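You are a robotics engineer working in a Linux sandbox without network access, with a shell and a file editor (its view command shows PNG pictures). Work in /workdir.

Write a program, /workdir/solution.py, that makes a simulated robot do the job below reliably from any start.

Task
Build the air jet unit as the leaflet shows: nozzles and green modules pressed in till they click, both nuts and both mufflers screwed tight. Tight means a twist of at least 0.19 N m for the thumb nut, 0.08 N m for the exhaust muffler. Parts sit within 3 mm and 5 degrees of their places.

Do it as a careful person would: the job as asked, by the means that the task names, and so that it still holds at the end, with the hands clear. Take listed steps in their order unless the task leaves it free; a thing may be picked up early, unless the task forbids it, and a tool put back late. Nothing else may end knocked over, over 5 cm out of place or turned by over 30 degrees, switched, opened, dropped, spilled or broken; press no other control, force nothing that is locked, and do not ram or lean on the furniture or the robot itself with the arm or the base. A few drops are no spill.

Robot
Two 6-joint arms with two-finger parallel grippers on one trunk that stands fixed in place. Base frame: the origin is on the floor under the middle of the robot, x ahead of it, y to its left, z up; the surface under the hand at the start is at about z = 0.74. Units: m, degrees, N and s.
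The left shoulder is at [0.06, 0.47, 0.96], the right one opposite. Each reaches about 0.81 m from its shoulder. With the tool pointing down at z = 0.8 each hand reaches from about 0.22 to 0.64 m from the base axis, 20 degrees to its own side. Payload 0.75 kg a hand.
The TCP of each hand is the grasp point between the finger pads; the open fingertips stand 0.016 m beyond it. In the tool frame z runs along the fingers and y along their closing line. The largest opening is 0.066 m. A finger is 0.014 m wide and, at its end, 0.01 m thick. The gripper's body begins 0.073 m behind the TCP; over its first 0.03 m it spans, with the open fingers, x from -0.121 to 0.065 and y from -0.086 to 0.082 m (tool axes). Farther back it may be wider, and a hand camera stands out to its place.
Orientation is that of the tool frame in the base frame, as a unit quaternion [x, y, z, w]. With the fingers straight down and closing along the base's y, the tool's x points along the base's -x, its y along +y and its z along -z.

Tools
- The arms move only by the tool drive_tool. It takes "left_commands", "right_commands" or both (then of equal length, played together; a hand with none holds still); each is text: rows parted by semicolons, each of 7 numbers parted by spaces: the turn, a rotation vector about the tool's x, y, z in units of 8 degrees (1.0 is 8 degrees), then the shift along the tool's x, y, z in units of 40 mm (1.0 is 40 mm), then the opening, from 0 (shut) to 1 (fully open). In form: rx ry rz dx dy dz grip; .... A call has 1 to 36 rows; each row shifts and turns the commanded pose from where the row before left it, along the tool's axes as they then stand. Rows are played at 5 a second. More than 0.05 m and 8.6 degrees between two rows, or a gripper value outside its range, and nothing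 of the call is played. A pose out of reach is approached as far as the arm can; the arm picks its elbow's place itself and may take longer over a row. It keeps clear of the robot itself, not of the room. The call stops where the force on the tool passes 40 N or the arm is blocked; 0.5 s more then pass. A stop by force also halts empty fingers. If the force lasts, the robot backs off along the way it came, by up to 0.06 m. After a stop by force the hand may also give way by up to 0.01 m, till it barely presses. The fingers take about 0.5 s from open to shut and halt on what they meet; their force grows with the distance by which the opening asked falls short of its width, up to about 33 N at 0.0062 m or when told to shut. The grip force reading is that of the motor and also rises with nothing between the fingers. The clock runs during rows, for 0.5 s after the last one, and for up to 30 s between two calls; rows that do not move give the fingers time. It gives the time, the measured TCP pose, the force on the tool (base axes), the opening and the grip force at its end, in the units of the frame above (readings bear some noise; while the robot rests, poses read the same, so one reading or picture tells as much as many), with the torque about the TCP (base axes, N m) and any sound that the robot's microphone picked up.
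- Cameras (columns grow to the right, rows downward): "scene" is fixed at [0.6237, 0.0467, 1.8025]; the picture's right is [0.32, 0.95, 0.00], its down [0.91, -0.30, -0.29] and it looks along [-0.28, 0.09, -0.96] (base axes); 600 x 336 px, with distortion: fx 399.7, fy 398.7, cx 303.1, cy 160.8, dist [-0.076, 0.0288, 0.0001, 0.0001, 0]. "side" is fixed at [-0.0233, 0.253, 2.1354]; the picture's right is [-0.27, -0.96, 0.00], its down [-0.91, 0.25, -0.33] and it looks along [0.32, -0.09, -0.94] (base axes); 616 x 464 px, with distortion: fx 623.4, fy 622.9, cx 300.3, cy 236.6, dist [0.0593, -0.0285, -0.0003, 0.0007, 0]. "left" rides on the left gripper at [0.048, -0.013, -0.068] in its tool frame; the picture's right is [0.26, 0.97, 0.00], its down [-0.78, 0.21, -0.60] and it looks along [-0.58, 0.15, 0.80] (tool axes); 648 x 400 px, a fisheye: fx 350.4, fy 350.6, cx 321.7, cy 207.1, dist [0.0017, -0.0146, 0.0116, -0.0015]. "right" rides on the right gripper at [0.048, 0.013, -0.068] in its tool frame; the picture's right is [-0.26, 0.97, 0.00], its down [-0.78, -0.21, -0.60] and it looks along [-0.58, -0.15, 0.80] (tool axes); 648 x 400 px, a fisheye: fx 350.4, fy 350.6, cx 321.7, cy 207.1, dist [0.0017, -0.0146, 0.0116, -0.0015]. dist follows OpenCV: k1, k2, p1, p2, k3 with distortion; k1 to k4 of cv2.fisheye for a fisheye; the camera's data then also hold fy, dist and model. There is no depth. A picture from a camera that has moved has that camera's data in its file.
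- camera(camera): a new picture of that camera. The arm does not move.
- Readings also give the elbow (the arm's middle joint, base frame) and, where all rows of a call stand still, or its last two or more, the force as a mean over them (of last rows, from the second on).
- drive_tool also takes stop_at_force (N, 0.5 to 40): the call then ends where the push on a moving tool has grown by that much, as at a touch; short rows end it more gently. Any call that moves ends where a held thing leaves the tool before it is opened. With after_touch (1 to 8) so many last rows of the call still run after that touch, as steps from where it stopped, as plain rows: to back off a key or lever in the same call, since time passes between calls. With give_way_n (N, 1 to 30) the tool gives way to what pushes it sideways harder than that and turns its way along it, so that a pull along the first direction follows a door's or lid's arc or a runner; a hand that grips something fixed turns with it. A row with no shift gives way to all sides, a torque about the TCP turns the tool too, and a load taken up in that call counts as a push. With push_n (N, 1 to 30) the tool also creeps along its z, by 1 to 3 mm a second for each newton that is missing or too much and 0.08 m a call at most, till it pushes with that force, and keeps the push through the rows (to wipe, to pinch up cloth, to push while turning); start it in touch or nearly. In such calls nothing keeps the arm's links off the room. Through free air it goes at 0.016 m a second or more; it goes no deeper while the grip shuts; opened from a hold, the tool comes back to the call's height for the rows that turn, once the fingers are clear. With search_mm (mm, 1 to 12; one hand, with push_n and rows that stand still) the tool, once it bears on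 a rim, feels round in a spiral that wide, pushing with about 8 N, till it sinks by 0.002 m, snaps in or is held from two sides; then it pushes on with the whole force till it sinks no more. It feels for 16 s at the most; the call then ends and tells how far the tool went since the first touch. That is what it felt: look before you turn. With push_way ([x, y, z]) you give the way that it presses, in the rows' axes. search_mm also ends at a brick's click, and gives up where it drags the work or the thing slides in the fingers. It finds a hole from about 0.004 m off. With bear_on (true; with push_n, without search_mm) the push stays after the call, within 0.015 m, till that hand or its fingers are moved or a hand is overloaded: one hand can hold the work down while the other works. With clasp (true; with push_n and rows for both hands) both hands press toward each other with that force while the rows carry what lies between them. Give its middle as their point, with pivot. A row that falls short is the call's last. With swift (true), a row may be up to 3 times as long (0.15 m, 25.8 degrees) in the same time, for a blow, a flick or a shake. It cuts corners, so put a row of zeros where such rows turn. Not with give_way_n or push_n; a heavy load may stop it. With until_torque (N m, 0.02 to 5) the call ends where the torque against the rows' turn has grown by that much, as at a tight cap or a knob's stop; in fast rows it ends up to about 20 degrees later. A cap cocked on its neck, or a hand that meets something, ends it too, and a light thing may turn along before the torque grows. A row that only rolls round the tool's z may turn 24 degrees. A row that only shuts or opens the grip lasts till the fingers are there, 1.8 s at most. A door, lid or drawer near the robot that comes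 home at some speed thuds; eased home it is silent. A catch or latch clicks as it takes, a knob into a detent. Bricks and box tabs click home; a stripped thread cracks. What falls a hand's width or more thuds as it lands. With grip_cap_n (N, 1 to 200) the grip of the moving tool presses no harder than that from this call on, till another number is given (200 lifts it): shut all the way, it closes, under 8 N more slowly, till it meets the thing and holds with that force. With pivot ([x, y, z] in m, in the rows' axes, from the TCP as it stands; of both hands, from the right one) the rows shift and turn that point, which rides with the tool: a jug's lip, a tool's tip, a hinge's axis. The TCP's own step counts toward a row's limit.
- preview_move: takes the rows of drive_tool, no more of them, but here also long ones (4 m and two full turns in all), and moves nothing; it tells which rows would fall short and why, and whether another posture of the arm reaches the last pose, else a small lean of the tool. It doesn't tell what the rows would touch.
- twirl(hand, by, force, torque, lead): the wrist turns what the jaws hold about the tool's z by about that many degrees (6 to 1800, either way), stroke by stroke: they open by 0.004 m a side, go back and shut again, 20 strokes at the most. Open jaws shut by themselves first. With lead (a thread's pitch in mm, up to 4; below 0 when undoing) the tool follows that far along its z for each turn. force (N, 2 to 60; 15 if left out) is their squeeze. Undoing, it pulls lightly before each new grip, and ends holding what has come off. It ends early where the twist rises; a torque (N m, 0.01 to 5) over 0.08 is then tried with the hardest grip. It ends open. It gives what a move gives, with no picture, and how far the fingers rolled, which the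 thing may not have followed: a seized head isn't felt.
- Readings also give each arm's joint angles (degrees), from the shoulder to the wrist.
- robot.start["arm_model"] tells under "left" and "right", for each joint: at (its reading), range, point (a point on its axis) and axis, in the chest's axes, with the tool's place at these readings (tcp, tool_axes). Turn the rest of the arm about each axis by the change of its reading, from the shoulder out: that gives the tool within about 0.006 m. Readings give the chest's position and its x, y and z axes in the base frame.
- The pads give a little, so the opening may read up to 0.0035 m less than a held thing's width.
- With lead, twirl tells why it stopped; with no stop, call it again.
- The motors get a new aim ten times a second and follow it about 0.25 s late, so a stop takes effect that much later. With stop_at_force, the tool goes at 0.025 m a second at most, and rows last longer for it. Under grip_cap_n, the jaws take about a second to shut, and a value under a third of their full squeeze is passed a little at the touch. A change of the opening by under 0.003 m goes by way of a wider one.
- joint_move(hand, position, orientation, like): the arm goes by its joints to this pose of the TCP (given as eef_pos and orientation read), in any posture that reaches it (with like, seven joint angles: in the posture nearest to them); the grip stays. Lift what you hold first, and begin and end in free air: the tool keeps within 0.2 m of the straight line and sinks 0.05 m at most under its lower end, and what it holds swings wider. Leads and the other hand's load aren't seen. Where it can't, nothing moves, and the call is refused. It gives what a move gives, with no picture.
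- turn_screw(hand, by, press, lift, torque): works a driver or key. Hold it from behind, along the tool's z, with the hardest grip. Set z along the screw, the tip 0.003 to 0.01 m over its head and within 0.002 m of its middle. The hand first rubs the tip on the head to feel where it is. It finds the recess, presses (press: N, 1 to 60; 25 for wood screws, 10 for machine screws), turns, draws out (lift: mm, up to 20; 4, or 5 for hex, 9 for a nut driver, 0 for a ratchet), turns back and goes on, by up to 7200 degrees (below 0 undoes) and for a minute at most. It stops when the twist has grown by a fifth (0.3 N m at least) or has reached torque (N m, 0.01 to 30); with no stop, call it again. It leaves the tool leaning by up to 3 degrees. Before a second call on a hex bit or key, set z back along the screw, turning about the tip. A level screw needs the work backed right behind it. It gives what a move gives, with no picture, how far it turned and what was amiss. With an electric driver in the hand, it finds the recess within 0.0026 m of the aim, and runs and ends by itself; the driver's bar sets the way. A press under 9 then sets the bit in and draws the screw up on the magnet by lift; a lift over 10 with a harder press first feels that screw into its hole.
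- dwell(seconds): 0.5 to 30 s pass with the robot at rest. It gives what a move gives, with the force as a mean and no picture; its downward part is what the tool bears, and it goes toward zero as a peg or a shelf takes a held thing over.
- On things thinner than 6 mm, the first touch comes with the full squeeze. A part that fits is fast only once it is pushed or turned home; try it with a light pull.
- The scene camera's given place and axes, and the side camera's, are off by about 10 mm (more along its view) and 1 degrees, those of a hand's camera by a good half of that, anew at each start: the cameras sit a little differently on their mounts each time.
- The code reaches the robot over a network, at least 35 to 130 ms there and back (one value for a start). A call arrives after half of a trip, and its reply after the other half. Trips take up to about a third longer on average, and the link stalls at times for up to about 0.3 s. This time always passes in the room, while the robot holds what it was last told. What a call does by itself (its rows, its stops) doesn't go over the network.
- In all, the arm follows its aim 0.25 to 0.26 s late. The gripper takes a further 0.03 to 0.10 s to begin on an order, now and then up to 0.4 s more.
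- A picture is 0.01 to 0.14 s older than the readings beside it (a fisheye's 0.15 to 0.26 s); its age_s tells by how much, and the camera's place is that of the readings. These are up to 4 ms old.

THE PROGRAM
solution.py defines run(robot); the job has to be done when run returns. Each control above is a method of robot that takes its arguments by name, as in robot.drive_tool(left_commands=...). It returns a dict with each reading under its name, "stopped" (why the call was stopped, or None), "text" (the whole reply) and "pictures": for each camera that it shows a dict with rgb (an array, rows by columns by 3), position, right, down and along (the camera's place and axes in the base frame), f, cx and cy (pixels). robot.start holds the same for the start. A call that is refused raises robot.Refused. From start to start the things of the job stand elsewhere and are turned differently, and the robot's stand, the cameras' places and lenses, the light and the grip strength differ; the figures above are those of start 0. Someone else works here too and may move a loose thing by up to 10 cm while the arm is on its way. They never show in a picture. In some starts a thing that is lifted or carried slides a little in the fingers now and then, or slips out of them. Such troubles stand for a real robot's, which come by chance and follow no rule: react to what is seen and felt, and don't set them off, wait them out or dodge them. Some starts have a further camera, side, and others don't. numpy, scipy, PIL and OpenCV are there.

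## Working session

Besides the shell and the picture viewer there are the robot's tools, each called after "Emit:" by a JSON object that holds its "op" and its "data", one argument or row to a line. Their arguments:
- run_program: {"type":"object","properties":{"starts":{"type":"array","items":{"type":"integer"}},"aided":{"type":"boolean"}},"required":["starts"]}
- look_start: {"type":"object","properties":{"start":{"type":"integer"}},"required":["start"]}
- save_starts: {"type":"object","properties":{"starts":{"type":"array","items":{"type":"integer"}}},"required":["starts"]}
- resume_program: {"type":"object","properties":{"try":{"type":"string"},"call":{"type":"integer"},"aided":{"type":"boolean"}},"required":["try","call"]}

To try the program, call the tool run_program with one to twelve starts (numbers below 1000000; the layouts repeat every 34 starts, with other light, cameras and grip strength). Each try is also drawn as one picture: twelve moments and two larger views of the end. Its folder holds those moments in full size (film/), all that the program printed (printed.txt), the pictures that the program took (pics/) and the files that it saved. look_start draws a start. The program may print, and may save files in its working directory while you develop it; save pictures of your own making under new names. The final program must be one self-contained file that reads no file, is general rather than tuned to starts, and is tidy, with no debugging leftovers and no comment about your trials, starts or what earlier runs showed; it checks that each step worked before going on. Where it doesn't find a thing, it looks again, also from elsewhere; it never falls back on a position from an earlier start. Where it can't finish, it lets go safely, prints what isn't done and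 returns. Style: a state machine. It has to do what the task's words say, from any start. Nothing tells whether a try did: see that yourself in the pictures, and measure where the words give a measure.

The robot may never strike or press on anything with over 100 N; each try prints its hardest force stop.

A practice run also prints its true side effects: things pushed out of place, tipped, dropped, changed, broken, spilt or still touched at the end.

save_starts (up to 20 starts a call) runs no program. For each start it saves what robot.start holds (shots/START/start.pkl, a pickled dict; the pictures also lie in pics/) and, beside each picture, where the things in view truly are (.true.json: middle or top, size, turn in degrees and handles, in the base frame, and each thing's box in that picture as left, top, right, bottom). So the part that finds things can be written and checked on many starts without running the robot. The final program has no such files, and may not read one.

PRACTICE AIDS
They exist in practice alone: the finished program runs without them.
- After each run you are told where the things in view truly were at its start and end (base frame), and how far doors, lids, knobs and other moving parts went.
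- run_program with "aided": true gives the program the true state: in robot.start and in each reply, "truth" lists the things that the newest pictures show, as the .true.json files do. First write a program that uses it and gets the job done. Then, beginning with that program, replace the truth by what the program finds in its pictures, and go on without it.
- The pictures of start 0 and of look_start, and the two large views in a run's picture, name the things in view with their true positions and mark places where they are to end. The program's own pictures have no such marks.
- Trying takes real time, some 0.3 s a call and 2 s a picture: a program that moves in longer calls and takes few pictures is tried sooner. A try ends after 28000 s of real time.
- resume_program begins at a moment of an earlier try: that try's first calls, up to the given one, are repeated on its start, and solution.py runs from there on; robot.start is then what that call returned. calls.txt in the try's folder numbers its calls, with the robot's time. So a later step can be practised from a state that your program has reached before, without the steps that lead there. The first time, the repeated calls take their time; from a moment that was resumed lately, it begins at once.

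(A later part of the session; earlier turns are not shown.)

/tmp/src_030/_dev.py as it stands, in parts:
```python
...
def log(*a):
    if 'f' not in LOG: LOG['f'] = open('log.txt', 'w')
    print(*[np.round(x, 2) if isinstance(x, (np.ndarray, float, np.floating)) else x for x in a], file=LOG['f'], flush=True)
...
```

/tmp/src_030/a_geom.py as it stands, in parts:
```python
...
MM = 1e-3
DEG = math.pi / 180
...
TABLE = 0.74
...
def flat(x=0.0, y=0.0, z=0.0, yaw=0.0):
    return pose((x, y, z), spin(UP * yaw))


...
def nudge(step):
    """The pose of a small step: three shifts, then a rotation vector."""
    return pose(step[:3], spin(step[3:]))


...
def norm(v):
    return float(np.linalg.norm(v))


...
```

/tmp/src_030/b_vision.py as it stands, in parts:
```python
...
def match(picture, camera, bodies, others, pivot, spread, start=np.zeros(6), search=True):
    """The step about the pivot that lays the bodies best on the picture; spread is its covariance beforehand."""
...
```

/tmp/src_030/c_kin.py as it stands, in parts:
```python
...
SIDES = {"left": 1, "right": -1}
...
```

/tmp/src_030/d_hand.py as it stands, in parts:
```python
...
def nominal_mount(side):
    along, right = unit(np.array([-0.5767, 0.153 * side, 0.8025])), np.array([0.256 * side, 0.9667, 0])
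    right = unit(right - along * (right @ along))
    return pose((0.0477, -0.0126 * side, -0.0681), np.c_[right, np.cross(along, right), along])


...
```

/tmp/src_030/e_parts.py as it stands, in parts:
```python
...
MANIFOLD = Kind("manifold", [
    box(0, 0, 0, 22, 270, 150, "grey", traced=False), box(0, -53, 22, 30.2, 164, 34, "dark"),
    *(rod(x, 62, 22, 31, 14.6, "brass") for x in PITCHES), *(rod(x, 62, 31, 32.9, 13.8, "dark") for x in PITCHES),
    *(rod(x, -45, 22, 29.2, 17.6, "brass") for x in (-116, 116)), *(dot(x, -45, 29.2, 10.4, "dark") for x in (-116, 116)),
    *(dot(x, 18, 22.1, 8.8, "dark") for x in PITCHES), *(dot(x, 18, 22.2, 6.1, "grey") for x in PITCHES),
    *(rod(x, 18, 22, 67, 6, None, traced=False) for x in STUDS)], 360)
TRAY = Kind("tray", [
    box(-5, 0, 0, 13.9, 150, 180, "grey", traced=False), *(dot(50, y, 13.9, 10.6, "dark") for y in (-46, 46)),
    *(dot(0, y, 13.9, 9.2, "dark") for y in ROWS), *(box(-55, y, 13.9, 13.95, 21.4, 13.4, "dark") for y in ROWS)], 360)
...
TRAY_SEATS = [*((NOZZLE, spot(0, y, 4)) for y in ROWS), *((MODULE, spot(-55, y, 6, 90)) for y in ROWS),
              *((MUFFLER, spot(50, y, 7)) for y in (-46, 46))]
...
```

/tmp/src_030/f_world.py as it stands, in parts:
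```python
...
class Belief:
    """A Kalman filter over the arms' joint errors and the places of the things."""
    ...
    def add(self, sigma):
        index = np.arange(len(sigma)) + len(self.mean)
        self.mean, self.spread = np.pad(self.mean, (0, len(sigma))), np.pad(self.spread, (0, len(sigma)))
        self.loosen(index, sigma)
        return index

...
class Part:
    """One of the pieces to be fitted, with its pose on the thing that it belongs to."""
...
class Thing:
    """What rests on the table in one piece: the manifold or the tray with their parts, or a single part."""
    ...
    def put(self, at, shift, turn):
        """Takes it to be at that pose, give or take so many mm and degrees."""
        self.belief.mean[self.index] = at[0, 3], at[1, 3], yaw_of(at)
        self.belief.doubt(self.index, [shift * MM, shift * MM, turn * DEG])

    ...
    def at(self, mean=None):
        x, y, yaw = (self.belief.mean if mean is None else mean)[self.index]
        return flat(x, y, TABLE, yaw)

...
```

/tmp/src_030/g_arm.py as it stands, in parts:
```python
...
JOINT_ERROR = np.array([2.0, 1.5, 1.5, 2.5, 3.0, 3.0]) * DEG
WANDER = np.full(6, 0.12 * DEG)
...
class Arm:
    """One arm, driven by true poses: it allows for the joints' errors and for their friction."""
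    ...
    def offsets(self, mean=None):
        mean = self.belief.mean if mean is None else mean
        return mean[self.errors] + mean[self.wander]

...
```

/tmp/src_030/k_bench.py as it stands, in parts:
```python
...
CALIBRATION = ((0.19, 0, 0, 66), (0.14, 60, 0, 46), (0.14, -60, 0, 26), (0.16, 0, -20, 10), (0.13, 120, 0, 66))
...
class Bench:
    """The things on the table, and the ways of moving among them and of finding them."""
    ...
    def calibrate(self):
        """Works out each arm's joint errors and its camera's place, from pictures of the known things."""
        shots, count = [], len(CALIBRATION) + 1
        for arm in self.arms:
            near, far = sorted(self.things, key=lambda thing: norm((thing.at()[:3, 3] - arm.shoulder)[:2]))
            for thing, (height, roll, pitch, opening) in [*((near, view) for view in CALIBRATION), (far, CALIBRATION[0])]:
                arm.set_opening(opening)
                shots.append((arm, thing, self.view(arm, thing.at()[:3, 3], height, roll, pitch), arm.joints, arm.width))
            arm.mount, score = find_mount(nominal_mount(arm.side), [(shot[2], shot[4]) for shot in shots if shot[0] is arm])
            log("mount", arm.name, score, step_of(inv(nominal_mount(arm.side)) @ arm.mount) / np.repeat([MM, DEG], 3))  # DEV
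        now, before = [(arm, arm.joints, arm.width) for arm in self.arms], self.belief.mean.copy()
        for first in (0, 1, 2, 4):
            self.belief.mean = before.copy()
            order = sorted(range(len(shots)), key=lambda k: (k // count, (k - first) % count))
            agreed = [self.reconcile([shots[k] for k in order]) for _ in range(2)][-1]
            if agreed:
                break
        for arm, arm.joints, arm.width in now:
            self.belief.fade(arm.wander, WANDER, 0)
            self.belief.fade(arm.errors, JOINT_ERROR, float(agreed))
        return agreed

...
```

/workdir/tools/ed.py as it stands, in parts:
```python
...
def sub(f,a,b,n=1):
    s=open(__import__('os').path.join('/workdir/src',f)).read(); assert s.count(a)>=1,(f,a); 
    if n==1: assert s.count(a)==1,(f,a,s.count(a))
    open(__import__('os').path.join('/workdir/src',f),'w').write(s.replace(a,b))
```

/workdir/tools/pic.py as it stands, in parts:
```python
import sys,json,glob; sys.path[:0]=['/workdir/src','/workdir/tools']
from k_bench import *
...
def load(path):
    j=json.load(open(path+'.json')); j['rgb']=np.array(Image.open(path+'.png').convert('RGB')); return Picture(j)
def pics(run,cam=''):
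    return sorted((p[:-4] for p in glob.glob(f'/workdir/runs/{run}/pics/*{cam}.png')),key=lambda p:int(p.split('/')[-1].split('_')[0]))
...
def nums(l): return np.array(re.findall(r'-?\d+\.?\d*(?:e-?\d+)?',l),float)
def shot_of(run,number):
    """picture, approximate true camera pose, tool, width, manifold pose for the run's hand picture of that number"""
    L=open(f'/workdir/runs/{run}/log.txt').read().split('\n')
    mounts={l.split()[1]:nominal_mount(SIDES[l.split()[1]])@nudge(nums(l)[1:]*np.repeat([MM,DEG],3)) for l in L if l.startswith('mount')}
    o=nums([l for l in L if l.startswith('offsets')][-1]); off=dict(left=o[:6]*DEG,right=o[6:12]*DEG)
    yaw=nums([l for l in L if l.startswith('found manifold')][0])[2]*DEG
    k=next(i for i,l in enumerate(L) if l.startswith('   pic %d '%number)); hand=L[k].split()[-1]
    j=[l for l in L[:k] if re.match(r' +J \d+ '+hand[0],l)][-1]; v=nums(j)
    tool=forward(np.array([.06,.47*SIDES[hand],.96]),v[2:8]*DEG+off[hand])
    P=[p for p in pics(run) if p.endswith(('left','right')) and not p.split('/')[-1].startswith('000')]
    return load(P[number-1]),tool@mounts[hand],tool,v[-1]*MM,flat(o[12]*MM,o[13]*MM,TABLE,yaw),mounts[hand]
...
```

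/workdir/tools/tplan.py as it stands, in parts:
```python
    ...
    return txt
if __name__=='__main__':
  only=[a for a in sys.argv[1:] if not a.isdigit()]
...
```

View /tmp/s.png

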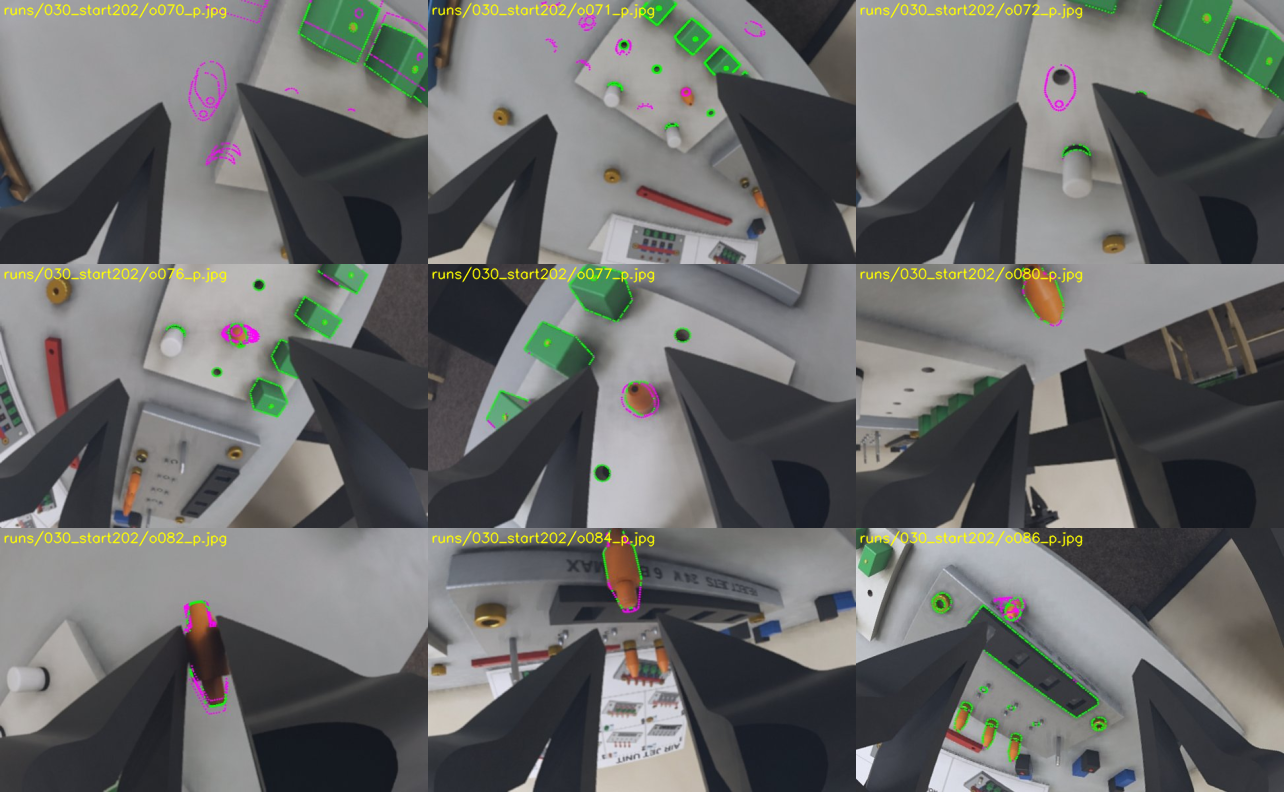

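```bash
cd /workdir; cat > tools/tcal.py <<'E'
import sys; sys.path[:0]=['/workdir/src','/workdir/tools']
from pic import *
import h_sight,k_bench
LOGS=[]
h_sight.log=lambda *a:LOGS.append(a); k_bench.log=lambda *a:LOGS.append(a)
def setup(run,which=0):
    L=open(f'/workdir/runs/{run}/log.txt').read().split('\n')
    k=[i for i,l in enumerate(L) if l.startswith('STATE calibrate')][which]
    b=Bench.__new__(Bench); b.belief=Belief(); b.arms=[]
    for name in SIDES:
        a=Arm.__new__(Arm); a.belief,a.name,a.side,a.load=b.belief,name,SIDES[name],None
        a.shoulder=np.array([.06,.47*a.side,.96]); a.errors,a.wander=b.belief.add(JOINT_ERROR),b.belief.add(WANDER); a.joints=np.zeros(6); a.width=.066
        l=next(l for l in L[k:] if l.startswith('mount '+name)); a.mount=nominal_mount(a.side)@nudge(nums(l)[1:]*np.repeat([MM,DEG],3))
        b.arms.append(a)
    b.things=[Thing(b.belief,MANIFOLD,[]),Thing(b.belief,TRAY,[Part(kind,at) for kind,at in TRAY_SEATS])]
    for t in b.things:
        v=nums([l for l in L[:k] if l.startswith('found '+t.kind.name)][-1]); t.put(flat(v[0]*MM,v[1]*MM,TABLE,v[2]*DEG),8,6)
    P=[p for p in pics(run) if p.endswith(('left','right')) and not p.split('/')[-1].startswith('000')]
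    shots=[];J={}
    for l in L[:k]+L[k:]:
        if re.match(r' +J ',l): J[l.split()[2]]=nums(l)
        if l is L[k] : shots=[]; on=True
        if l.startswith('   pic ') and 'on' in dir():
            hand=l.split()[-1]; arm=b.arms[hand=='right']; v=J[hand[0]]
            near,far=sorted(b.things,key=lambda t:norm((t.at()[:3,3]-arm.shoulder)[:2]))
            shots.append((arm,far if len(shots)%6==5 else near,load(P[int(l.split()[1])-1]),v[2:8]*DEG,v[-1]*MM))
            if len(shots)==12: break
    return b,shots
if __name__=='__main__':
    for run in sys.argv[1:]:
        run,_,w=run.partition(':')
        b,shots=setup(run,int(w or 0)); LOGS.clear()
        ok=b.agree(shots)
        passes=[i for i,a in enumerate(LOGS) if a[0]=='offsets']
        sc=[a[2] for a in LOGS[passes[-2]:passes[-1]] if a[0]=='   obs']
        print(run,ok,len(passes),' '.join('%2d'%min(99,s*100) for s in sc),np.round(b.arms[0].offsets()/DEG,1),np.round(b.arms[1].offsets()/DEG,1),flush=True)
E
python3 - <<'E'
import sys; sys.path.insert(0,'/workdir/tools')
from ed import sub
sub('k_bench.py','''        shots, count = [], len(CALIBRATION) + 1
''','''        shots = []
''')
sub('k_bench.py','''        now, before = [(arm, arm.joints, arm.width) for arm in self.arms], self.belief.mean.copy()
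''','''        return self.agree(shots)

    def agree(self, shots):
        now, before, count = [(arm, arm.joints, arm.width) for arm in self.arms], self.belief.mean.copy(), len(CALIBRATION) + 1
''')
E
L=($(ls runs | grep "^0\(26\|29\|30\)_")); (python3 tools/tcal.py ${L[@]:0:18} > /tmp/c0.txt 2>&1 & python3 tools/tcal.py ${L[@]:18} > /tmp/c1.txt 2>&1; wait); cat /tmp/c0.txt /tmp/c1.txt | sed 's/  */ /g' | cut -c1-150; grep "^offsets\|^found" runs/030_start199/log.txt | head -12 | cut -c1-150
```

```text
026_start104 True 2 92 98 81 99 98 95 99 99 91 99 97 99 [-1.6 0. 0.1 4.2 -2.2 0.7] [ 0.7 0.8 -1.2 -1.6 -1. 1.1]
026_start105 True 2 97 99 95 95 97 95 99 99 90 99 97 99 [ 0. -0.2 0.3 -0.5 -0.1 -0.1] [ 0.5 0.4 -0.3 -1.9 0.4 1.4]
026_start106 True 2 83 99 88 99 96 96 97 98 94 99 99 96 [ 1.1 -0.9 0.6 -4.2 -0.3 -1.1] [-0.2 0.2 -0.2 -0.5 1.5 0.6]
026_start107 True 2 89 99 86 99 94 97 99 97 94 99 98 96 [ 0.3 -0.4 0.4 -1.4 -1.3 0.7] [-0.5 0.2 -0.4 1.1 0.1 4.4]
026_start108 True 2 96 97 97 93 97 96 97 99 97 99 99 98 [-0.6 -0.2 0.3 1.4 -2.2 1.9] [-1. -0.3 0.3 2.5 -1.6 4.7]
026_start109 True 2 96 98 98 94 95 95 99 98 89 99 97 98 [-0.2 -0.3 0.5 0.9 0. 0.5] [ 1. 0. -0.1 -1.3 -1. -4.5]
026_start110 True 2 96 99 94 98 97 97 99 99 96 98 99 99 [ 1. -0.9 1. -1.3 1.5 -3.1] [ 0.4 0.5 -0.8 0.6 0.1 -4.6]
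026_start111 True 2 90 99 94 99 98 95 99 99 94 99 99 85 [-0.7 0. -0.3 -1. -2.6 -2.2] [ 1.1 0.7 -0.7 -5.1 1. -0.5]
026_start112 True 2 89 99 97 99 98 95 98 98 94 99 98 94 [ 0.1 -0.6 0.8 -1.6 -3.1 0.8] [-0.4 0.3 -0.7 0.1 0.4 -0.2]
026_start113 True 2 97 87 93 84 96 98 97 98 95 99 98 80 [ 0.1 0.1 -0. 2.5 0.5 0.7] [ 2.3 0.7 -1. -3.4 -3.2 0.8]
026_start124 True 2 79 83 71 98 92 94 99 99 90 91 98 88 [-1.3 0. 0.1 4.1 -0.7 3.1] [ 0.1 0.5 -0.7 0.9 -0.7 3.8]
026_start129 True 2 99 99 75 87 99 96 97 92 92 99 99 97 [ 1.1 -0.2 0.3 -2.2 -0. 3.7] [ 0.6 0.4 -0.7 -1.3 0.2 0.3]
029_start149 True 2 99 99 91 99 99 98 95 86 96 96 99 89 [ 0.7 -0.4 0.7 -1.2 -3.7 2. ] [-1.4 -0.3 0.1 4.7 -2.9 1.1]
029_start150 True 2 98 98 99 98 97 96 99 99 96 99 97 99 [-1. -0.1 0.1 0.4 -2. 0.8] [-1.2 0. -0.1 1.3 1.8 -2.3]
029_start152 True 2 78 83 80 87 83 93 97 99 97 99 99 79 [-0.5 0.6 -0.6 2.6 2.3 -0.6] [ 1.6 0.2 -0.3 -2.2 -0.8 3.8]
029_start155 True 2 79 85 87 86 80 94 99 99 95 98 99 79 [-1. -0.2 0.5 3.8 1.6 1.8] [-0.3 -0.1 -0.2 2.9 0.6 0.6]
029_start156 True 2 97 99 98 98 98 97 97 96 94 99 99 97 [-1.2 -0.1 0.5 3.6 -1.3 -3.4] [-0.6 0.1 -0.6 2.5 -0.4 0.4]
029_start157 True 2 99 99 96 99 96 97 99 99 95 99 99 99 [ 0.3 -0.7 1. -1.4 -1.2 -3.3] [ 0.9 0.6 -0.7 -2.7 0.7 0.4]
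029_start158 True 2 98 88 71 99 93 95 99 99 87 99 97 95 [-1.3 0.1 -0. 4.2 -0.6 2.9] [ 0. 0.6 -0.9 0.9 -0.6 3.5]
029_start159 True 2 84 98 84 99 96 99 98 99 97 99 99 83 [-0.5 -0.5 0.5 0.3 -3. -2.1] [-1.5 -0.2 0. 3.2 -0.4 -1.7]
029_start160 True 2 96 94 91 99 97 92 97 98 97 99 99 77 [-1.1 0.2 -0.1 2.4 -1.1 -3.6] [ 0.1 0.1 -0.3 -0.5 0.5 3.2]
029_start161 True 2 68 79 84 95 94 95 99 93 99 99 99 87 [ 0.1 -0.1 0.1 1.3 2.5 -3.1] [ 0. 0.7 -1.4 0.7 2.4 1.7]
029_start162 True 2 99 96 95 98 97 95 99 99 94 99 97 90 [ 0.8 -0.5 0.6 -1.8 0.4 -5.7] [-0.7 0.1 -0.2 2. 1.3 2.1]
029_start164 True 2 83 93 82 99 96 98 95 89 96 99 99 96 [ 1.6 -0.3 -0.1 -3.9 0.6 0.1] [ 2.3 0.3 -0.2 -5.3 -2.4 1.6]
030_start150 True 2 99 99 99 98 98 96 99 99 95 99 97 99 [-1. -0.2 0.2 0.4 -2.1 0.9] [-1.2 -0. -0. 1.3 1.7 -2.2]
030_start155 True 2 79 65 85 86 78 95 99 99 96 99 99 79 [-0.8 -0. 0.1 3.7 1.9 2.1] [-0.4 0.1 -0.5 2.9 0.8 0.7]
030_start157 True 2 98 99 97 99 97 96 98 99 95 99 99 98 [ 0.3 -0.6 0.8 -1.5 -1.2 -3.3] [ 0.9 0.6 -0.7 -2.7 0.7 0.3]
030_start162 True 2 99 97 97 99 97 96 99 99 93 99 97 90 [ 0.8 -0.3 0.3 -1.8 0.5 -5.8] [-0.8 0. -0.2 2.1 1.3 1.9]
030_start170 True 2 98 98 91 98 99 95 99 99 91 99 98 98 [-0.6 0.4 -0.7 0.2 -1.5 4.1] [ 0.9 0.3 -0.2 -3.4 -0.8 2.7]
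030_start171 True 2 98 98 96 98 98 94 99 98 95 99 99 92 [-1.2 -0. 0. 2.8 -1.8 -1.5] [ 0.8 0.7 -1.2 -2. -0.6 2.2]
030_start188 True 2 98 99 91 99 97 97 99 94 95 99 99 89 [ 0.7 -0.7 0.6 -1.7 -0. -1.8] [ 0.5 0.4 -0.8 -0.3 -0.2 -1.8]
030_start199 False 8 35 94 46 16 19 17 97 16 99 99 87 99 [0. 0. 0. 0. 0. 0.] [ 0. 0. 0. -0. 0. 0.]
030_start200 True 2 96 98 98 98 99 94 95 97 95 99 98 98 [-1.2 0.6 -0.8 3.6 -0.3 -1.1] [ 0.9 0.1 0.1 -2.2 -1.8 0.4]
030_start201 True 2 99 99 94 98 99 95 99 98 98 99 99 98 [ 0.5 -0. 0. 0.5 0.1 1.3] [ 0.6 0.6 -0.6 -0.2 -1.8 2.5]
030_start202 True 2 98 98 98 99 99 96 99 96 94 99 97 86 [ 1.9 -0.1 0. -3. -0.9 0.2] [-1.2 -0. -0.5 3.8 -1.9 -2.2]
030_start203 True 2 88 93 86 97 98 98 96 93 96 98 99 84 [ 0.5 -0.8 1. -1.6 -1.4 1.6] [ 0.9 0.3 -0.4 -1.9 -0.9 2.4]
found manifold [351.71 122.32] 99.99
found tray [ 500.35 -145.74] -32.72
offsets [-0.27  0.37 -0.21  3.1   1.74 -0.42] [ 0.78  0.5  -0.9  -0.41 -0.66 -0.22] [351.71 122.32] [ 501.01 -131.18] 6
offsets [-0.41  0.33 -0.3   3.25  2.05 -0.66] [ 1.01  0.76 -1.39 -0.44 -0.45 -0.2 ] [351.71 122.32] [ 500.62 -128.79] 6
offsets [-0.28  0.41 -0.25  3.11  1.74 -0.46] [ 0.76  0.52 -0.93 -0.47 -0.77 -0.21] [351.71 122.32] [ 501.06 -131.31] 6
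offsets [-0.43  0.36 -0.35  3.28  2.08 -0.76] [ 0.99  0.81 -1.44 -0.49 -0.52 -0.25] [351.71 122.32] [ 500.64 -128.9 ] 6
offsets [-0.24  0.36 -0.17  3.05  1.73 -0.33] [ 0.9   0.51 -0.92 -0.39 -0.63 -0.1 ] [351.71 122.32] [ 501.05 -130.99] 6
offsets [-0.37  0.31 -0.26  3.2   2.02 -0.55] [ 1.13  0.78 -1.41 -0.42 -0.4  -0.08] [351.71 122.32] [ 500.66 -128.71] 6
offsets [-0.33  0.41 -0.25  3.18  1.74 -0.65] [ 0.83  0.51 -0.93 -0.41 -0.66 -0.33] [351.71 122.32] [ 500.97 -131.36] 6
offsets [-0.45  0.35 -0.33  3.31  2.07 -0.82] [ 1.05  0.77 -1.38 -0.4  -0.43 -0.29] [351.71 122.32] [ 500.63 -128.88] 6
found manifold [355.26 124.25] 101.88
found tray [ 496.05 -128.26] -31.43
```

```bash
cd /workdir; wc -l src/*; cat src/k_bench.py
```

```text
      0 src/__pycache__
     40 src/_dev.py
    159 src/a_geom.py
    228 src/b_vision.py
     75 src/c_kin.py
     56 src/d_hand.py
     56 src/e_parts.py
     88 src/f_world.py
    198 src/g_arm.py
     80 src/h_sight.py
      5 src/head.txt
    136 src/i_find.py
     91 src/i_lost.py
    301 src/j_plan.py
    279 src/k_bench.py
    651 src/l_job.py
   2443 total
from j_plan import *


# ------------------------------------------------- moving about and looking

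TRANSIT = TABLE + 0.125
SWEEP = [np.array([x, y, TABLE]) for x in (0.33, 0.58) for y in (-0.25, 0.0, 0.25, 0.5)]
# Views that tell an arm's errors: the tool's height (m), roll and pitch (degrees), and the opening (mm).
CALIBRATION = ((0.19, 0, 0, 66), (0.14, 60, 0, 46), (0.14, -60, 0, 26), (0.16, 0, -20, 10), (0.13, 120, 0, 66))


def raised(T, by):
    return shifted(T, UP * by * MM)


class Bench:
    """The things on the table, and the ways of moving among them and of finding them."""

    def __init__(self, robot):
        self.robot, self.belief = robot, Belief()
        self.arms = [Arm(robot, self.belief, name) for name in SIDES]
        for arm in self.arms:
            arm.relax()
        self.parked, self.things, self.avoided = set(), [], []
        self.known = np.zeros((0, 3))
        self.overview, self.overview_fresh, self.overview_error = None, False, np.eye(4)
        self.table = np.ones(BENCH_SHAPE, np.uint8)
        self.airspace = np.ones(BENCH_SHAPE)

    def bodies(self, but=None):
        """All that is known to stand on the table, but for one thing or one part."""
        return [body for thing in self.things if thing is not but for body in thing.bodies(but=but)]

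    def room(self, but=None, more=()):
        return Room([*self.bodies(but), *self.avoided, *more], self.airspace)

    def nearest_arm(self, point):
        return min(self.arms, key=lambda arm: norm((point - arm.shoulder)[:2]))

    def way(self, arm, target):
        """Poses that lead over everything on the table to a target, and keep the hand from what stands around it."""
        start, room = arm.tool(), Room([], self.airspace)
        if norm((target - start)[:2, 3]) < 0.012 and norm(spin_vector(inv(start) @ target)) < 6 * DEG:
            return [target]
        high = [within_reach(arm.shoulder, shifted(T, UP * max(TRANSIT - T[2, 3], 0))) for T in (start, target)]
        points = np.vstack([BODY_RIM, corners_of([Body(arm.load.kind.solids, arm.load.at)])]) if arm.load else BODY_RIM
        out = room.overhang(np.array([glide(arm.shoulder, *high, k / 12) for k in range(13)]), points)
        detour = []
        if out.max() > max(out[0], out[-1], -0.015) + 0.005:
            inward = [np.array([0.36, 0.2 * arm.side, T[2, 3]]) - T[:3, 3] for T in high]
            detour = [shifted(T, unit(way) * min(norm(way), 0.14)) for T, way in zip(high, inward)]
            log("   detour", out)  # DEV
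        return [high[0], high[0], *detour, high[1], high[1], target]

    def park(self, arm):
        """Folds an arm away over the robot's own stand."""
        if arm not in self.parked:
            facing = about(2, -88 * DEG * arm.side)
            arm.move(*self.way(arm, pose(arm.shoulder + facing @ [0.25, 0, -0.04], facing @ TOOL_DOWN)))
            self.parked.add(arm)

    def travel(self, arm, target, roughly=False):
        """Brings a hand to rest at a pose, or roughly as near as it reaches; the other arm makes room first."""
        for other in self.arms:
            if other is not arm:
                self.park(other)
        self.parked.discard(arm)
        if not arm.go(*self.way(arm, target), rest=1):
            if arm.stopped or not roughly:
                raise Hindered("the %s hand was stopped on its way" % arm.name)
            arm.drive([STILL] * 2)

    def view(self, arm, point, height, roll=0, pitch=0):
        """Takes a picture of a point, from as near above it as the hand can safely get."""
        out, turn = point - arm.shoulder, about(2, roll * DEG) @ TOOL_DOWN @ about(1, pitch * DEG)
        shifts, poses, price = lattice((-0.3, 0.3), (-0.3, 0.3), 0, 0.02), [], []
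        for lean in (0, 12, 24, -15, -30):
            ideal = pose(turn=about(1, -lean * DEG)) @ pose(turn[:, 0] * [0.035, 0.035, 0] + UP * height, turn)
            ideal[:3, 3] *= height / ideal[2, 3]
            poses += [shifted(flat(*point[:2], TABLE, math.atan2(out[1], out[0])) @ ideal, shift) for shift in shifts]
            price += [(norm(shift) / 0.06) ** 2 + (lean / 20) ** 2 for shift in shifts]
        price = Room([], self.airspace).price(arm, np.array(poses), 66) + price
        self.travel(arm, poses[price.argmin()], roughly=True)
        return arm.shoot()

    def look_down(self):
        """Takes the overhead picture, with both arms out of its way."""
        for arm in self.arms:
            self.park(arm)
        self.arms[0].drive([STILL])
        self.overview, self.overview_fresh = Picture(self.robot.camera(camera="scene")["pictures"]["scene"]), True
        self.chart()

    def overview_camera(self):
        return self.overview_error @ self.overview.given

    def register_overview(self):
        """Corrects the overhead camera's pose by the things that the hands have placed."""
        pivot = pose(corners_of(self.bodies()).mean(0))
        fit = match(self.overview, self.overview.given, self.bodies(), (), pivot, spread_of((18, 18, 12), (0.5, 0.5, 1)))
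        log("   overview", fit.score, fit.count, fit.step[:3] / MM, fit.step[3:] / DEG)  # DEV
        if good(fit, 0.4):
            self.overview_error = inv(pivot @ nudge(fit.step) @ inv(pivot))
        self.known = corners_of(self.bodies())
        self.chart()

    def chart(self):
        self.table = bare_table(TopView(self.overview, self.overview_camera(), TABLE), self.known)
        self.airspace = airspace_over(self.table)

    def stands(self):
        """Places on the bare table where a part might be set down."""
        inner = cv2.erode(self.table, disc(0.016))[::10, ::10] > 0
        return [pose(point) for point in bench_points(TABLE)[::10, ::10][inner] if point[0] < 0.62]

    def taken(self, at):
        """Whether a known thing stands at that place."""
        point = at[:3, 3] + UP * 7 * MM
        return any(solid.distance(apply(inv(T), point[None]))[0] < 4 * MM for solids, T in self.bodies() for solid in solids)

    def on_table(self, at):
        outline = convex_patch(bench_points(TABLE)[self.table > 0])
        return cv2.pointPolygonTest(outline, ((at[:2, 3] - BENCH_LOW)[::-1] / CELL * 16).tolist(), True) * CELL / 16 > -0.03

    def confirm(self, thing, guess):
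        """Looks closely at where a thing may be; if it is there or near, it is known from then on."""
        arm = self.nearest_arm(guess[:3, 3])
        if not arm.load:
            arm.set_opening(66)
        picture = self.view(arm, guess[:3, 3], 0.15 if thing.single else 0.2)
        near = [at for at in sightings(picture, arm.camera(), arm.shades(), thing, 0.35) if norm((at - guess)[:3, 3]) < 0.16]
        fits = []
        for at in [at for at in [guess, *near] if not self.taken(at)][:5]:
            thing.put(at, 8, 6)
            fits.append((at, fit_thing(arm, picture, thing, self.bodies())[2]))
        for at, _ in sorted((pair for pair in fits if good(pair[1])), key=lambda pair: -merit(pair[1])):
            thing.put(at, 8, 6)
            if observe(arm, picture, thing, self.bodies()) and not self.taken(thing.at()):
                self.things.append(thing)
                self.known = np.vstack([self.known, corners_of(thing.bodies())])
                self.chart()
                log("found", thing.kind.name, thing.at()[:2, 3] / MM, yaw_of(thing.at()) / DEG)  # DEV
                return True
        return False

    def views(self):
        """Pictures to search in, each with its camera and what shades it: from overhead, then from the hands."""
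        if self.overview_fresh:
            yield self.overview, self.overview_camera(), ()
        self.look_down()
        yield self.overview, self.overview_camera(), ()
        for point in SWEEP:
            arm = self.nearest_arm(point)
            yield self.view(arm, point, 0.22), arm.camera(), arm.shades()

    def find(self, thing, last=None):
        """Searches for a thing, first around where it last was, till a hand's camera has seen it closely."""
        if thing in self.things:
            self.things.remove(thing)
        if last is not None and self.confirm(thing, last):
            thing.hard_to_see = norm((thing.at() - last)[:3, 3]) < 4 * MM
            return True
        for view in self.views():
            guesses = [at for at in sightings(*view, thing, 0.45 if thing.single else 0.35) if self.on_table(at) and not self.taken(at)]
            if any(self.confirm(thing, guess) for guess in guesses[:3]):
                return True
        return False

    def grounds(self):
        return [Body(thing.solids, thing.at()) for thing in self.things]

    def adopt(self, kind, at):
        """Enters a part at that pose: with the thing that it rests on, or as a thing of its own."""
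        middle = apply(at, middle_of(kind))
        for thing, ground in zip(self.things, self.grounds()):
            if ground_under(middle, [ground]) > TABLE + MM:
                thing.parts.append(Part(kind, inv(thing.at()) @ at))
                return thing
        thing = Thing(self.belief, kind)
        thing.put(at, 1.5, 2)
        thing.parts[0].at = inv(thing.at()) @ at
        self.things.append(thing)
        return thing

    def forget(self, thing, part):
        thing.parts.remove(part)
        if thing.single:
            self.things.remove(thing)

    def leads(self, kind, view, near):
        """Unexplained patches of a part's paint in a view, the nearest to a point first."""
        picture, camera, shades = view
        known = [Body([solid for solid in solids if solid.paint != "grey"], at) for solids, at in self.bodies()]
        points = [point for point in blobs(picture, camera, [*shades, *known], kind) if self.on_table(pose(point))]
        return sorted(points, key=lambda point: norm((point - near)[:2]))[:6]

    def fallen_at(self, kind, views, points, guesses=()):
        """The pose in which two views show a part in line with one of some points, or None."""
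        ways = [at for point in points for at in ways_to_lie(kind, views[0][1][:3, 3], point, self.grounds())]
        return fit_fallen(kind, [*guesses, *ways], [(picture, camera, [*shades, *self.bodies()]) for picture, camera, shades in views])

    def examine(self, kind, point, guesses=()):
        """Looks from two sides for a fallen part about a point: whether it is there, and the views."""
        arm, views = self.nearest_arm(point), []
        arm.set_opening(66)
        for roll in (0, 70):
            picture = self.view(arm, point, 0.15, roll)
            for thing in self.things:
                if not thing.single and norm((thing.at()[:3, 3] - point)[:2]) < 0.16:
                    thing.loosen(1.5, 1)
                    observe(arm, picture, thing, self.bodies(but=thing))
            views.append((picture, arm.camera(), arm.shades()))
        points = [lead for lead in self.leads(kind, views[0], point) if norm((lead - point)[:2]) < 0.07]
        at = self.fallen_at(kind, views, points[:3], guesses)
        if at is not None:
            at = laid_down(kind, at, self.grounds())
            self.adopt(kind, at)
            log("found fallen", kind.name, at[:3, 3] / MM, lean_of(at) / DEG)  # DEV
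        return at is not None, views

    def find_fallen(self, kind, last, origin):
        """Searches for a part that may lie anyhow: where it was last, at the place it came from, then all over."""
        tried = [last[:3, 3] * [1, 1, 0] + UP * TABLE]
        found, views = self.examine(kind, tried[0], [origin])
        for view in () if found else itertools.chain(views, self.views()):
            for point in self.leads(kind, view, tried[0]):
                new = all(norm((point - other)[:2]) > 0.02 for other in tried)
                if new and (not view[0].fisheye or self.fallen_at(kind, [view, view], [point]) is not None):
                    tried.append(point)
                    if self.examine(kind, point)[0]:
                        return True
        return found

    def calibrate(self):
        """Works out each arm's joint errors and its camera's place, from pictures of the known things."""
        shots = []
        for arm in self.arms:
            near, far = sorted(self.things, key=lambda thing: norm((thing.at()[:3, 3] - arm.shoulder)[:2]))
            for thing, (height, roll, pitch, opening) in [*((near, view) for view in CALIBRATION), (far, CALIBRATION[0])]:
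                arm.set_opening(opening)
                shots.append((arm, thing, self.view(arm, thing.at()[:3, 3], height, roll, pitch), arm.joints, arm.width))
            arm.mount, score = find_mount(nominal_mount(arm.side), [(shot[2], shot[4]) for shot in shots if shot[0] is arm])
            log("mount", arm.name, score, step_of(inv(nominal_mount(arm.side)) @ arm.mount) / np.repeat([MM, DEG], 3))  # DEV
        return self.agree(shots)

    def agree(self, shots):
        now, before, count = [(arm, arm.joints, arm.width) for arm in self.arms], self.belief.mean.copy(), len(CALIBRATION) + 1
        for first in (0, 1, 2, 4):
            self.belief.mean = before.copy()
            order = sorted(range(len(shots)), key=lambda k: (k // count, (k - first) % count))
            agreed = [self.reconcile([shots[k] for k in order]) for _ in range(2)][-1]
            if agreed:
                break
        for arm, arm.joints, arm.width in now:
            self.belief.fade(arm.wander, WANDER, 0)
            self.belief.fade(arm.errors, JOINT_ERROR, float(agreed))
        return agreed

    def reconcile(self, shots):
        """Learns the joint errors and the things' places anew from some pictures; False if these disagree."""
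        for arm in self.arms:
            self.belief.doubt(arm.errors, JOINT_ERROR)
        for thing in self.things:
            thing.put(thing.at(), 20, 3)
        missed = 0
        for arm, thing, picture, arm.joints, arm.width in shots:
            self.belief.fade(arm.wander, WANDER, 0)
            missed += not observe(arm, picture, thing, self.bodies(but=thing))
        log("offsets", *[arm.offsets() / DEG for arm in self.arms], *[t.at()[:2, 3] / MM for t in self.things], missed)  # DEV
        return missed <= 1

    def look(self, arm, thing):
        """A picture from where the hand is, to learn from a thing in it; None if that is no longer there."""
        picture = arm.shoot()
        for shift, turn, least in ((0.3, 0.1, 0.3 if thing.hard_to_see else 0.5), (6, 3, 0.55 if thing.single else 0.35)):
            thing.loosen(shift, turn * (3 if thing.single else 1))
            if observe(arm, picture, thing, self.bodies(but=thing), least):
                return picture
        return Nonewc: src/__pycache__: Is a directory
```

```bash
cd /workdir; cat src/h_sight.py; cat src/i_find.py
```

```text
from g_arm import *


# ------------------------------------------------------------------ seeing

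Load = namedtuple("Load", "kind at taken_at missed", defaults=[0])
IN_HAND = spread_of((1.5, 0.4, 1.5), (1, 2, 1))
ALONG_PADS = np.array([1, 0, 1, 0, 1, 0])
SLIDES = [np.r_[x * MM, 0, z * MM, 0, turn * DEG, 0] for x, z, turn in
          ((0, 0, 0), (0, 4, 0), (4, 0, 0), (-4, 0, 0), (0, -4, 0), (0, 8, 0), (0, 0, 4), (0, 0, -4), (0, 0, 10), (0, 0, -10))]


def good(fit, least=0.55):
    return fit.score >= least and fit.count >= 15 and np.trace(fit.spread[:2, :2]) < (3 * MM) ** 2


def merit(fit):
    return fit.score ** 2 * math.sqrt(fit.count)


def fit_thing(arm, picture, thing, others):
    """Lays a thing on a hand camera's picture: the fit, and what the filter needs to learn from it."""
    camera, at = arm.camera(), thing.at()
    pivot = pose(at[:3, 3] + UP * 0.02)

    def measure(mean):
        return step_of(inv(pivot) @ camera @ inv(arm.camera(mean)) @ thing.at(mean) @ inv(at) @ pivot)

    spread, gain = arm.belief.forecast(measure, [*arm.errors, *arm.wander, *thing.index], spread_of(0.2, 0.15))
    fit = match(picture, camera, thing.bodies(), [*arm.shades(), *others], pivot, spread)
    log("   obs", thing.kind.name, fit.score, fit.count, fit.step[:3] / MM, fit.step[3:] / DEG)  # DEV
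    return spread, gain, fit


def observe(arm, picture, thing, others=(), least=0.55):
    """Learns from a picture of a thing; False if it doesn't show the thing there."""
    spread, gain, fit = fit_thing(arm, picture, thing, others)
    if good(fit, least):
        arm.belief.learn(spread, gain, fit)
    return good(fit, least)


def best_of(tries, kind):
    """The likeliest pose among pairs of fit and pose, or None. The first is favoured, and is enough if it fits well."""
    first = next(tries)
    rivals = [] if good(first[0], 0.93 if kind is BAR else 0.7) else list(tries)
    fit, at = max([first, *rivals], key=lambda pair: merit(pair[0]) * (1 if pair is first else 0.85))
    return at if good(fit, 0.5) else None


def observe_part(arm, picture, kind, guesses, others, spread):
    """The pose in which a picture shows a part that should be near one of some poses, or None."""
    def attempt(at):
        pivot = at if upright(at) else pose(at[:3, 3])
        fit = match(picture, arm.camera(), [Body(kind.solids, at)], [*arm.shades(), *others], pivot, spread)
        log("   part", kind.name, fit.score, fit.count, fit.step[:3] / MM, fit.step[3:] / DEG)  # DEV
        return fit, pivot @ nudge(fit.step) @ inv(pivot) @ at

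    return best_of(map(attempt, guesses), kind)


def observe_load(arm, picture, others):
    """Corrects the held part's place in the fingers, also where it has slid along the pads; counts the pictures that miss it."""
    (kind, _, taken_at, missed), tool = arm.load, arm.tool()

    def attempt(slide):
        start = nudge(slide) @ taken_at
        fit = match(picture, tool @ arm.mount, [Body(kind.solids, tool @ start)],
                    [Body(finger_shades(arm.width), tool), *others], tool, IN_HAND)
        log("   load", kind.name, fit.score, fit.count, fit.step[:3] / MM, fit.step[3:] / DEG, "slid" if slide.any() else "")  # DEV
        strain = (fit.step ** 2 / np.diag(IN_HAND)) @ (1 - ALONG_PADS)
        return fit._replace(score=fit.score * math.exp(-max(strain - 2, 0) / 40)), nudge(fit.step) @ start

    # Seen from its end, a bar that has slid lengthwise can't be told from one that dips.
    at = best_of((attempt(slide) for slide in SLIDES if kind is not BAR or not slide[0]), kind)
    if at is None:
        arm.load = arm.load._replace(missed=missed + 1)
    else:
        slid = step_of(at @ inv(taken_at)) * ALONG_PADS
        arm.load = Load(kind, at, nudge(slid) @ taken_at if norm(slid[:3]) > 3 * MM or norm(slid[3:]) > 4 * DEG else taken_at)
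from h_sight import *


# ------------------------------------------------------- finding things afresh

CELL = 2 * MM
BENCH_LOW, BENCH_HIGH = np.array([0.10, -0.50]), np.array([0.90, 0.85])
BENCH_SHAPE = tuple(np.rint((BENCH_HIGH - BENCH_LOW) / CELL).astype(int))
HUES = dict(red=(0, 11), orange=(21, 10), brass=(39, 11), green=(138, 25), blue=(-139, 25))


def bench_points(z):
    """The middles of the bench map's cells at that height."""
    cells = np.moveaxis(np.indices(BENCH_SHAPE), 0, -1)
    return np.dstack([BENCH_LOW + cells * CELL, np.full(BENCH_SHAPE, z)])


def cell_of(points):
    """Flat indices into a bench map."""
    i, j = (np.clip(((points[..., k] - BENCH_LOW[k]) / CELL + 0.5).astype(np.int32), 0, BENCH_SHAPE[k] - 1) for k in (0, 1))
    return i * BENCH_SHAPE[1] + j


def disc(radius):
    size = 2 * round(radius / CELL) + 1
    return cv2.getStructuringElement(cv2.MORPH_ELLIPSE, (size, size))


def ramp(value, low, high):
    return np.clip((value - low) / (high - low), 0, 1)


class TopView:
    """A picture laid flat on a level plane, with how much each cell looks like each paint."""

    def __init__(self, picture, camera, z, shades=()):
        points = bench_points(z)
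        local = apply(inv(camera), points)
        pixels = picture.project(local)
        self.seen = picture.inside(pixels, 1) & (camera[2, 3] - z > 0.5 * np.linalg.norm(local, axis=-1)) & (local[..., 2] > 0)
        if shades:
            self.seen[self.seen] = np.isinf(first_hits(shades, camera[:3, 3], unit(points[self.seen] - camera[:3, 3]))[0])
        self.rgb = picture.sample(pixels)
        red, green, blue = np.moveaxis(self.rgb, -1, 0)
        a, b = red - (green + blue) / 2, (green - blue) * 0.866
        self.level = self.rgb.max(-1)
        self.hue, self.colourful = np.arctan2(b, a) / DEG, ramp(np.hypot(a, b) / (self.level + 0.05), 0.14, 0.27)

    def looks(self, paint):
        if paint in HUES:
            hue, width = HUES[paint]
            return self.colourful * np.exp(-(wrap(self.hue - hue, 360) / width) ** 4)
        lighter = cv2.dilate(np.clip(self.level * 200, 1, 255).astype(np.uint8), disc(0.008 if paint == "dark" else 0))
        ratio = self.level / (cv2.medianBlur(lighter, 45) / 200)
        return (ramp(ratio, 0.85, 0.65) if paint == "dark" else ramp(ratio, 1.02, 1.15)) * (1 - self.colourful)


def probes_of(bodies):
    """For each paint that shows from above: points just inside its patches, and points around them."""
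    corners = np.vstack([apply(at, solid.corners) for solids, at in bodies for solid in solids])
    low, high = corners.min(0) - 0.014, corners.max(0) + 0.014
    grid = np.stack(np.meshgrid(*(np.arange(low[k], high[k], MM) for k in (0, 1)), [0.0]), -1)[:, :, 0]
    eye = UP * 50
    depth, paints = first_hits(bodies, eye, unit(grid.reshape(-1, 3) - eye))
    probes, heights = {}, []
    for paint in [*HUES, "dark", "white"]:
        patch = (paints == PAINT_INDEX[paint]).reshape(grid.shape[:2]).astype(np.uint8)
        inside, outside = (cv2.distanceTransform(mask, cv2.DIST_L2, 3) for mask in (patch, 1 - patch))
        inner, outer = (inside > min(2.5, inside.max() / 2)) & (inside < 7), (outside > 7) & (outside < 11)
        if inner.sum() > 30 and inside.max() > 2:
            chance = np.random.default_rng(0)
            probes[paint] = (math.sqrt(inner.sum()), chance.permutation(grid[inner])[:48], chance.permutation(grid[outer])[:48])
            heights.append(eye[2] - depth[inner.ravel()])
    return probes, float(np.concatenate(heights).mean())


def sightings(picture, camera, shades, thing, least):
    """The poses on the table in which a picture may show a thing, the likeliest first."""
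    (probes, z), turns = probes_of(thing.bodies(flat(z=TABLE))), thing.kind.turns
    view = TopView(picture, camera, z - 3 * MM, shades)
    seen = view.seen.ravel()
    looks = {paint: (view.looks(paint) * view.seen).ravel() for paint in probes}
    key = max(probes, key=lambda paint: probes[paint][0] * (1 if paint in HUES else 0.7))
    seeds = np.zeros(BENCH_SHAPE, bool)
    seeds[::2, ::2] = cv2.dilate(looks[key].reshape(BENCH_SHAPE), disc(0.006))[::2, ::2] > 0.6
    seeds = bench_points(0)[seeds]
    inner = probes[key][1]
    anchor = inner[np.linalg.norm(inner - inner.mean(0), axis=1).argmin()]
    size = np.linalg.norm(inner - anchor, axis=1).max()
    found = []
    for yaw in np.arange(0, max(turns, 1), 5 if size > 0.05 else 15) * DEG:
        turn = flat(yaw=yaw)
        at = seeds - apply(turn, anchor)
        at = at[looks[key][cell_of(at[:, None] + apply(turn, inner[:10]))].mean(1) > 0.35]
        score, shown = 0, 0
        for paint, (weight, *rings) in probes.items():
            cells = [cell_of(at[:, None] + apply(turn, ring)) for ring in rings]
            inside, outside = (looks[paint][c].sum(1) / np.maximum(seen[c].sum(1), 8) for c in cells)
            share = seen[cells[0]].mean(1) * weight / sum(p[0] for p in probes.values())
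            score, shown = score + share * (inside - outside), shown + share
        score = score / np.sqrt(np.maximum(shown, 0.1))
        found += [(score[k], *at[k, :2], yaw) for k in np.flatnonzero(score > least)]
    best = []
    for score, x, y, yaw in sorted(found, reverse=True):
        if all(math.hypot(x - u, y - v) > max(size, 0.02) or abs(wrap(yaw - w, max(turns, 1) * DEG)) > 100 * DEG
               for u, v, w in best):
            best.append((x, y, yaw))
            if len(best) < 3: log("   sighted", thing.kind.name, score, x, y, yaw / DEG)  # DEV
    return [flat(x, y, TABLE, yaw) for x, y, yaw in best]


def convex_patch(points):
    """The corners, for OpenCV's fill with shift=4, of the patch that these points span on a bench map."""
    return cv2.convexHull(((points[:, :2] - BENCH_LOW)[:, ::-1] / CELL * 16).astype(np.int32))


def bare_table(view, known):
    """A map of the table: where the things have stood, and on from there as far as it looks plain and alike."""
    soft = cv2.GaussianBlur(view.rgb, (0, 0), 1.2) + 0.02
    rough = cv2.morphologyEx(np.log(soft.mean(-1)), cv2.MORPH_GRADIENT, disc(0.004))
    plain = view.seen & (rough < 0.07) & (view.colourful < 0.3) & (view.level > 0.33)
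    ahead = (np.abs(bench_points(0)[..., :2] - [0.45, 0.1]) < [0.12, 0.35]).all(-1)
    tint = np.log(soft[..., 0] / soft[..., 2])
    plain &= np.abs(tint - np.median(tint[plain & ahead])) < 0.08
    sure = np.zeros(BENCH_SHAPE, np.uint8)
    if len(known):
        cv2.fillConvexPoly(sure, convex_patch(known), 1, shift=4)
    regions = cv2.connectedComponents(cv2.morphologyEx(plain.astype(np.uint8), cv2.MORPH_OPEN, disc(0.012)), connectivity=4)[1]
    wide = np.flatnonzero(np.bincount(regions[ahead])[1:] * CELL ** 2 > 0.005) + 1
    return cv2.morphologyEx(np.isin(regions, wide).astype(np.uint8) | sure, cv2.MORPH_CLOSE, disc(0.04))


def airspace_over(table):
    """How far inside the free air each cell lies: over the bare table, or between it and the robot."""
    free = np.maximum.accumulate(table[::-1], axis=0)[::-1] & (bench_points(0)[..., 0] < 0.36) | table
    return (cv2.distanceTransform(free, cv2.DIST_L2, 5) - cv2.distanceTransform(1 - free, cv2.DIST_L2, 5)) * CELL
```

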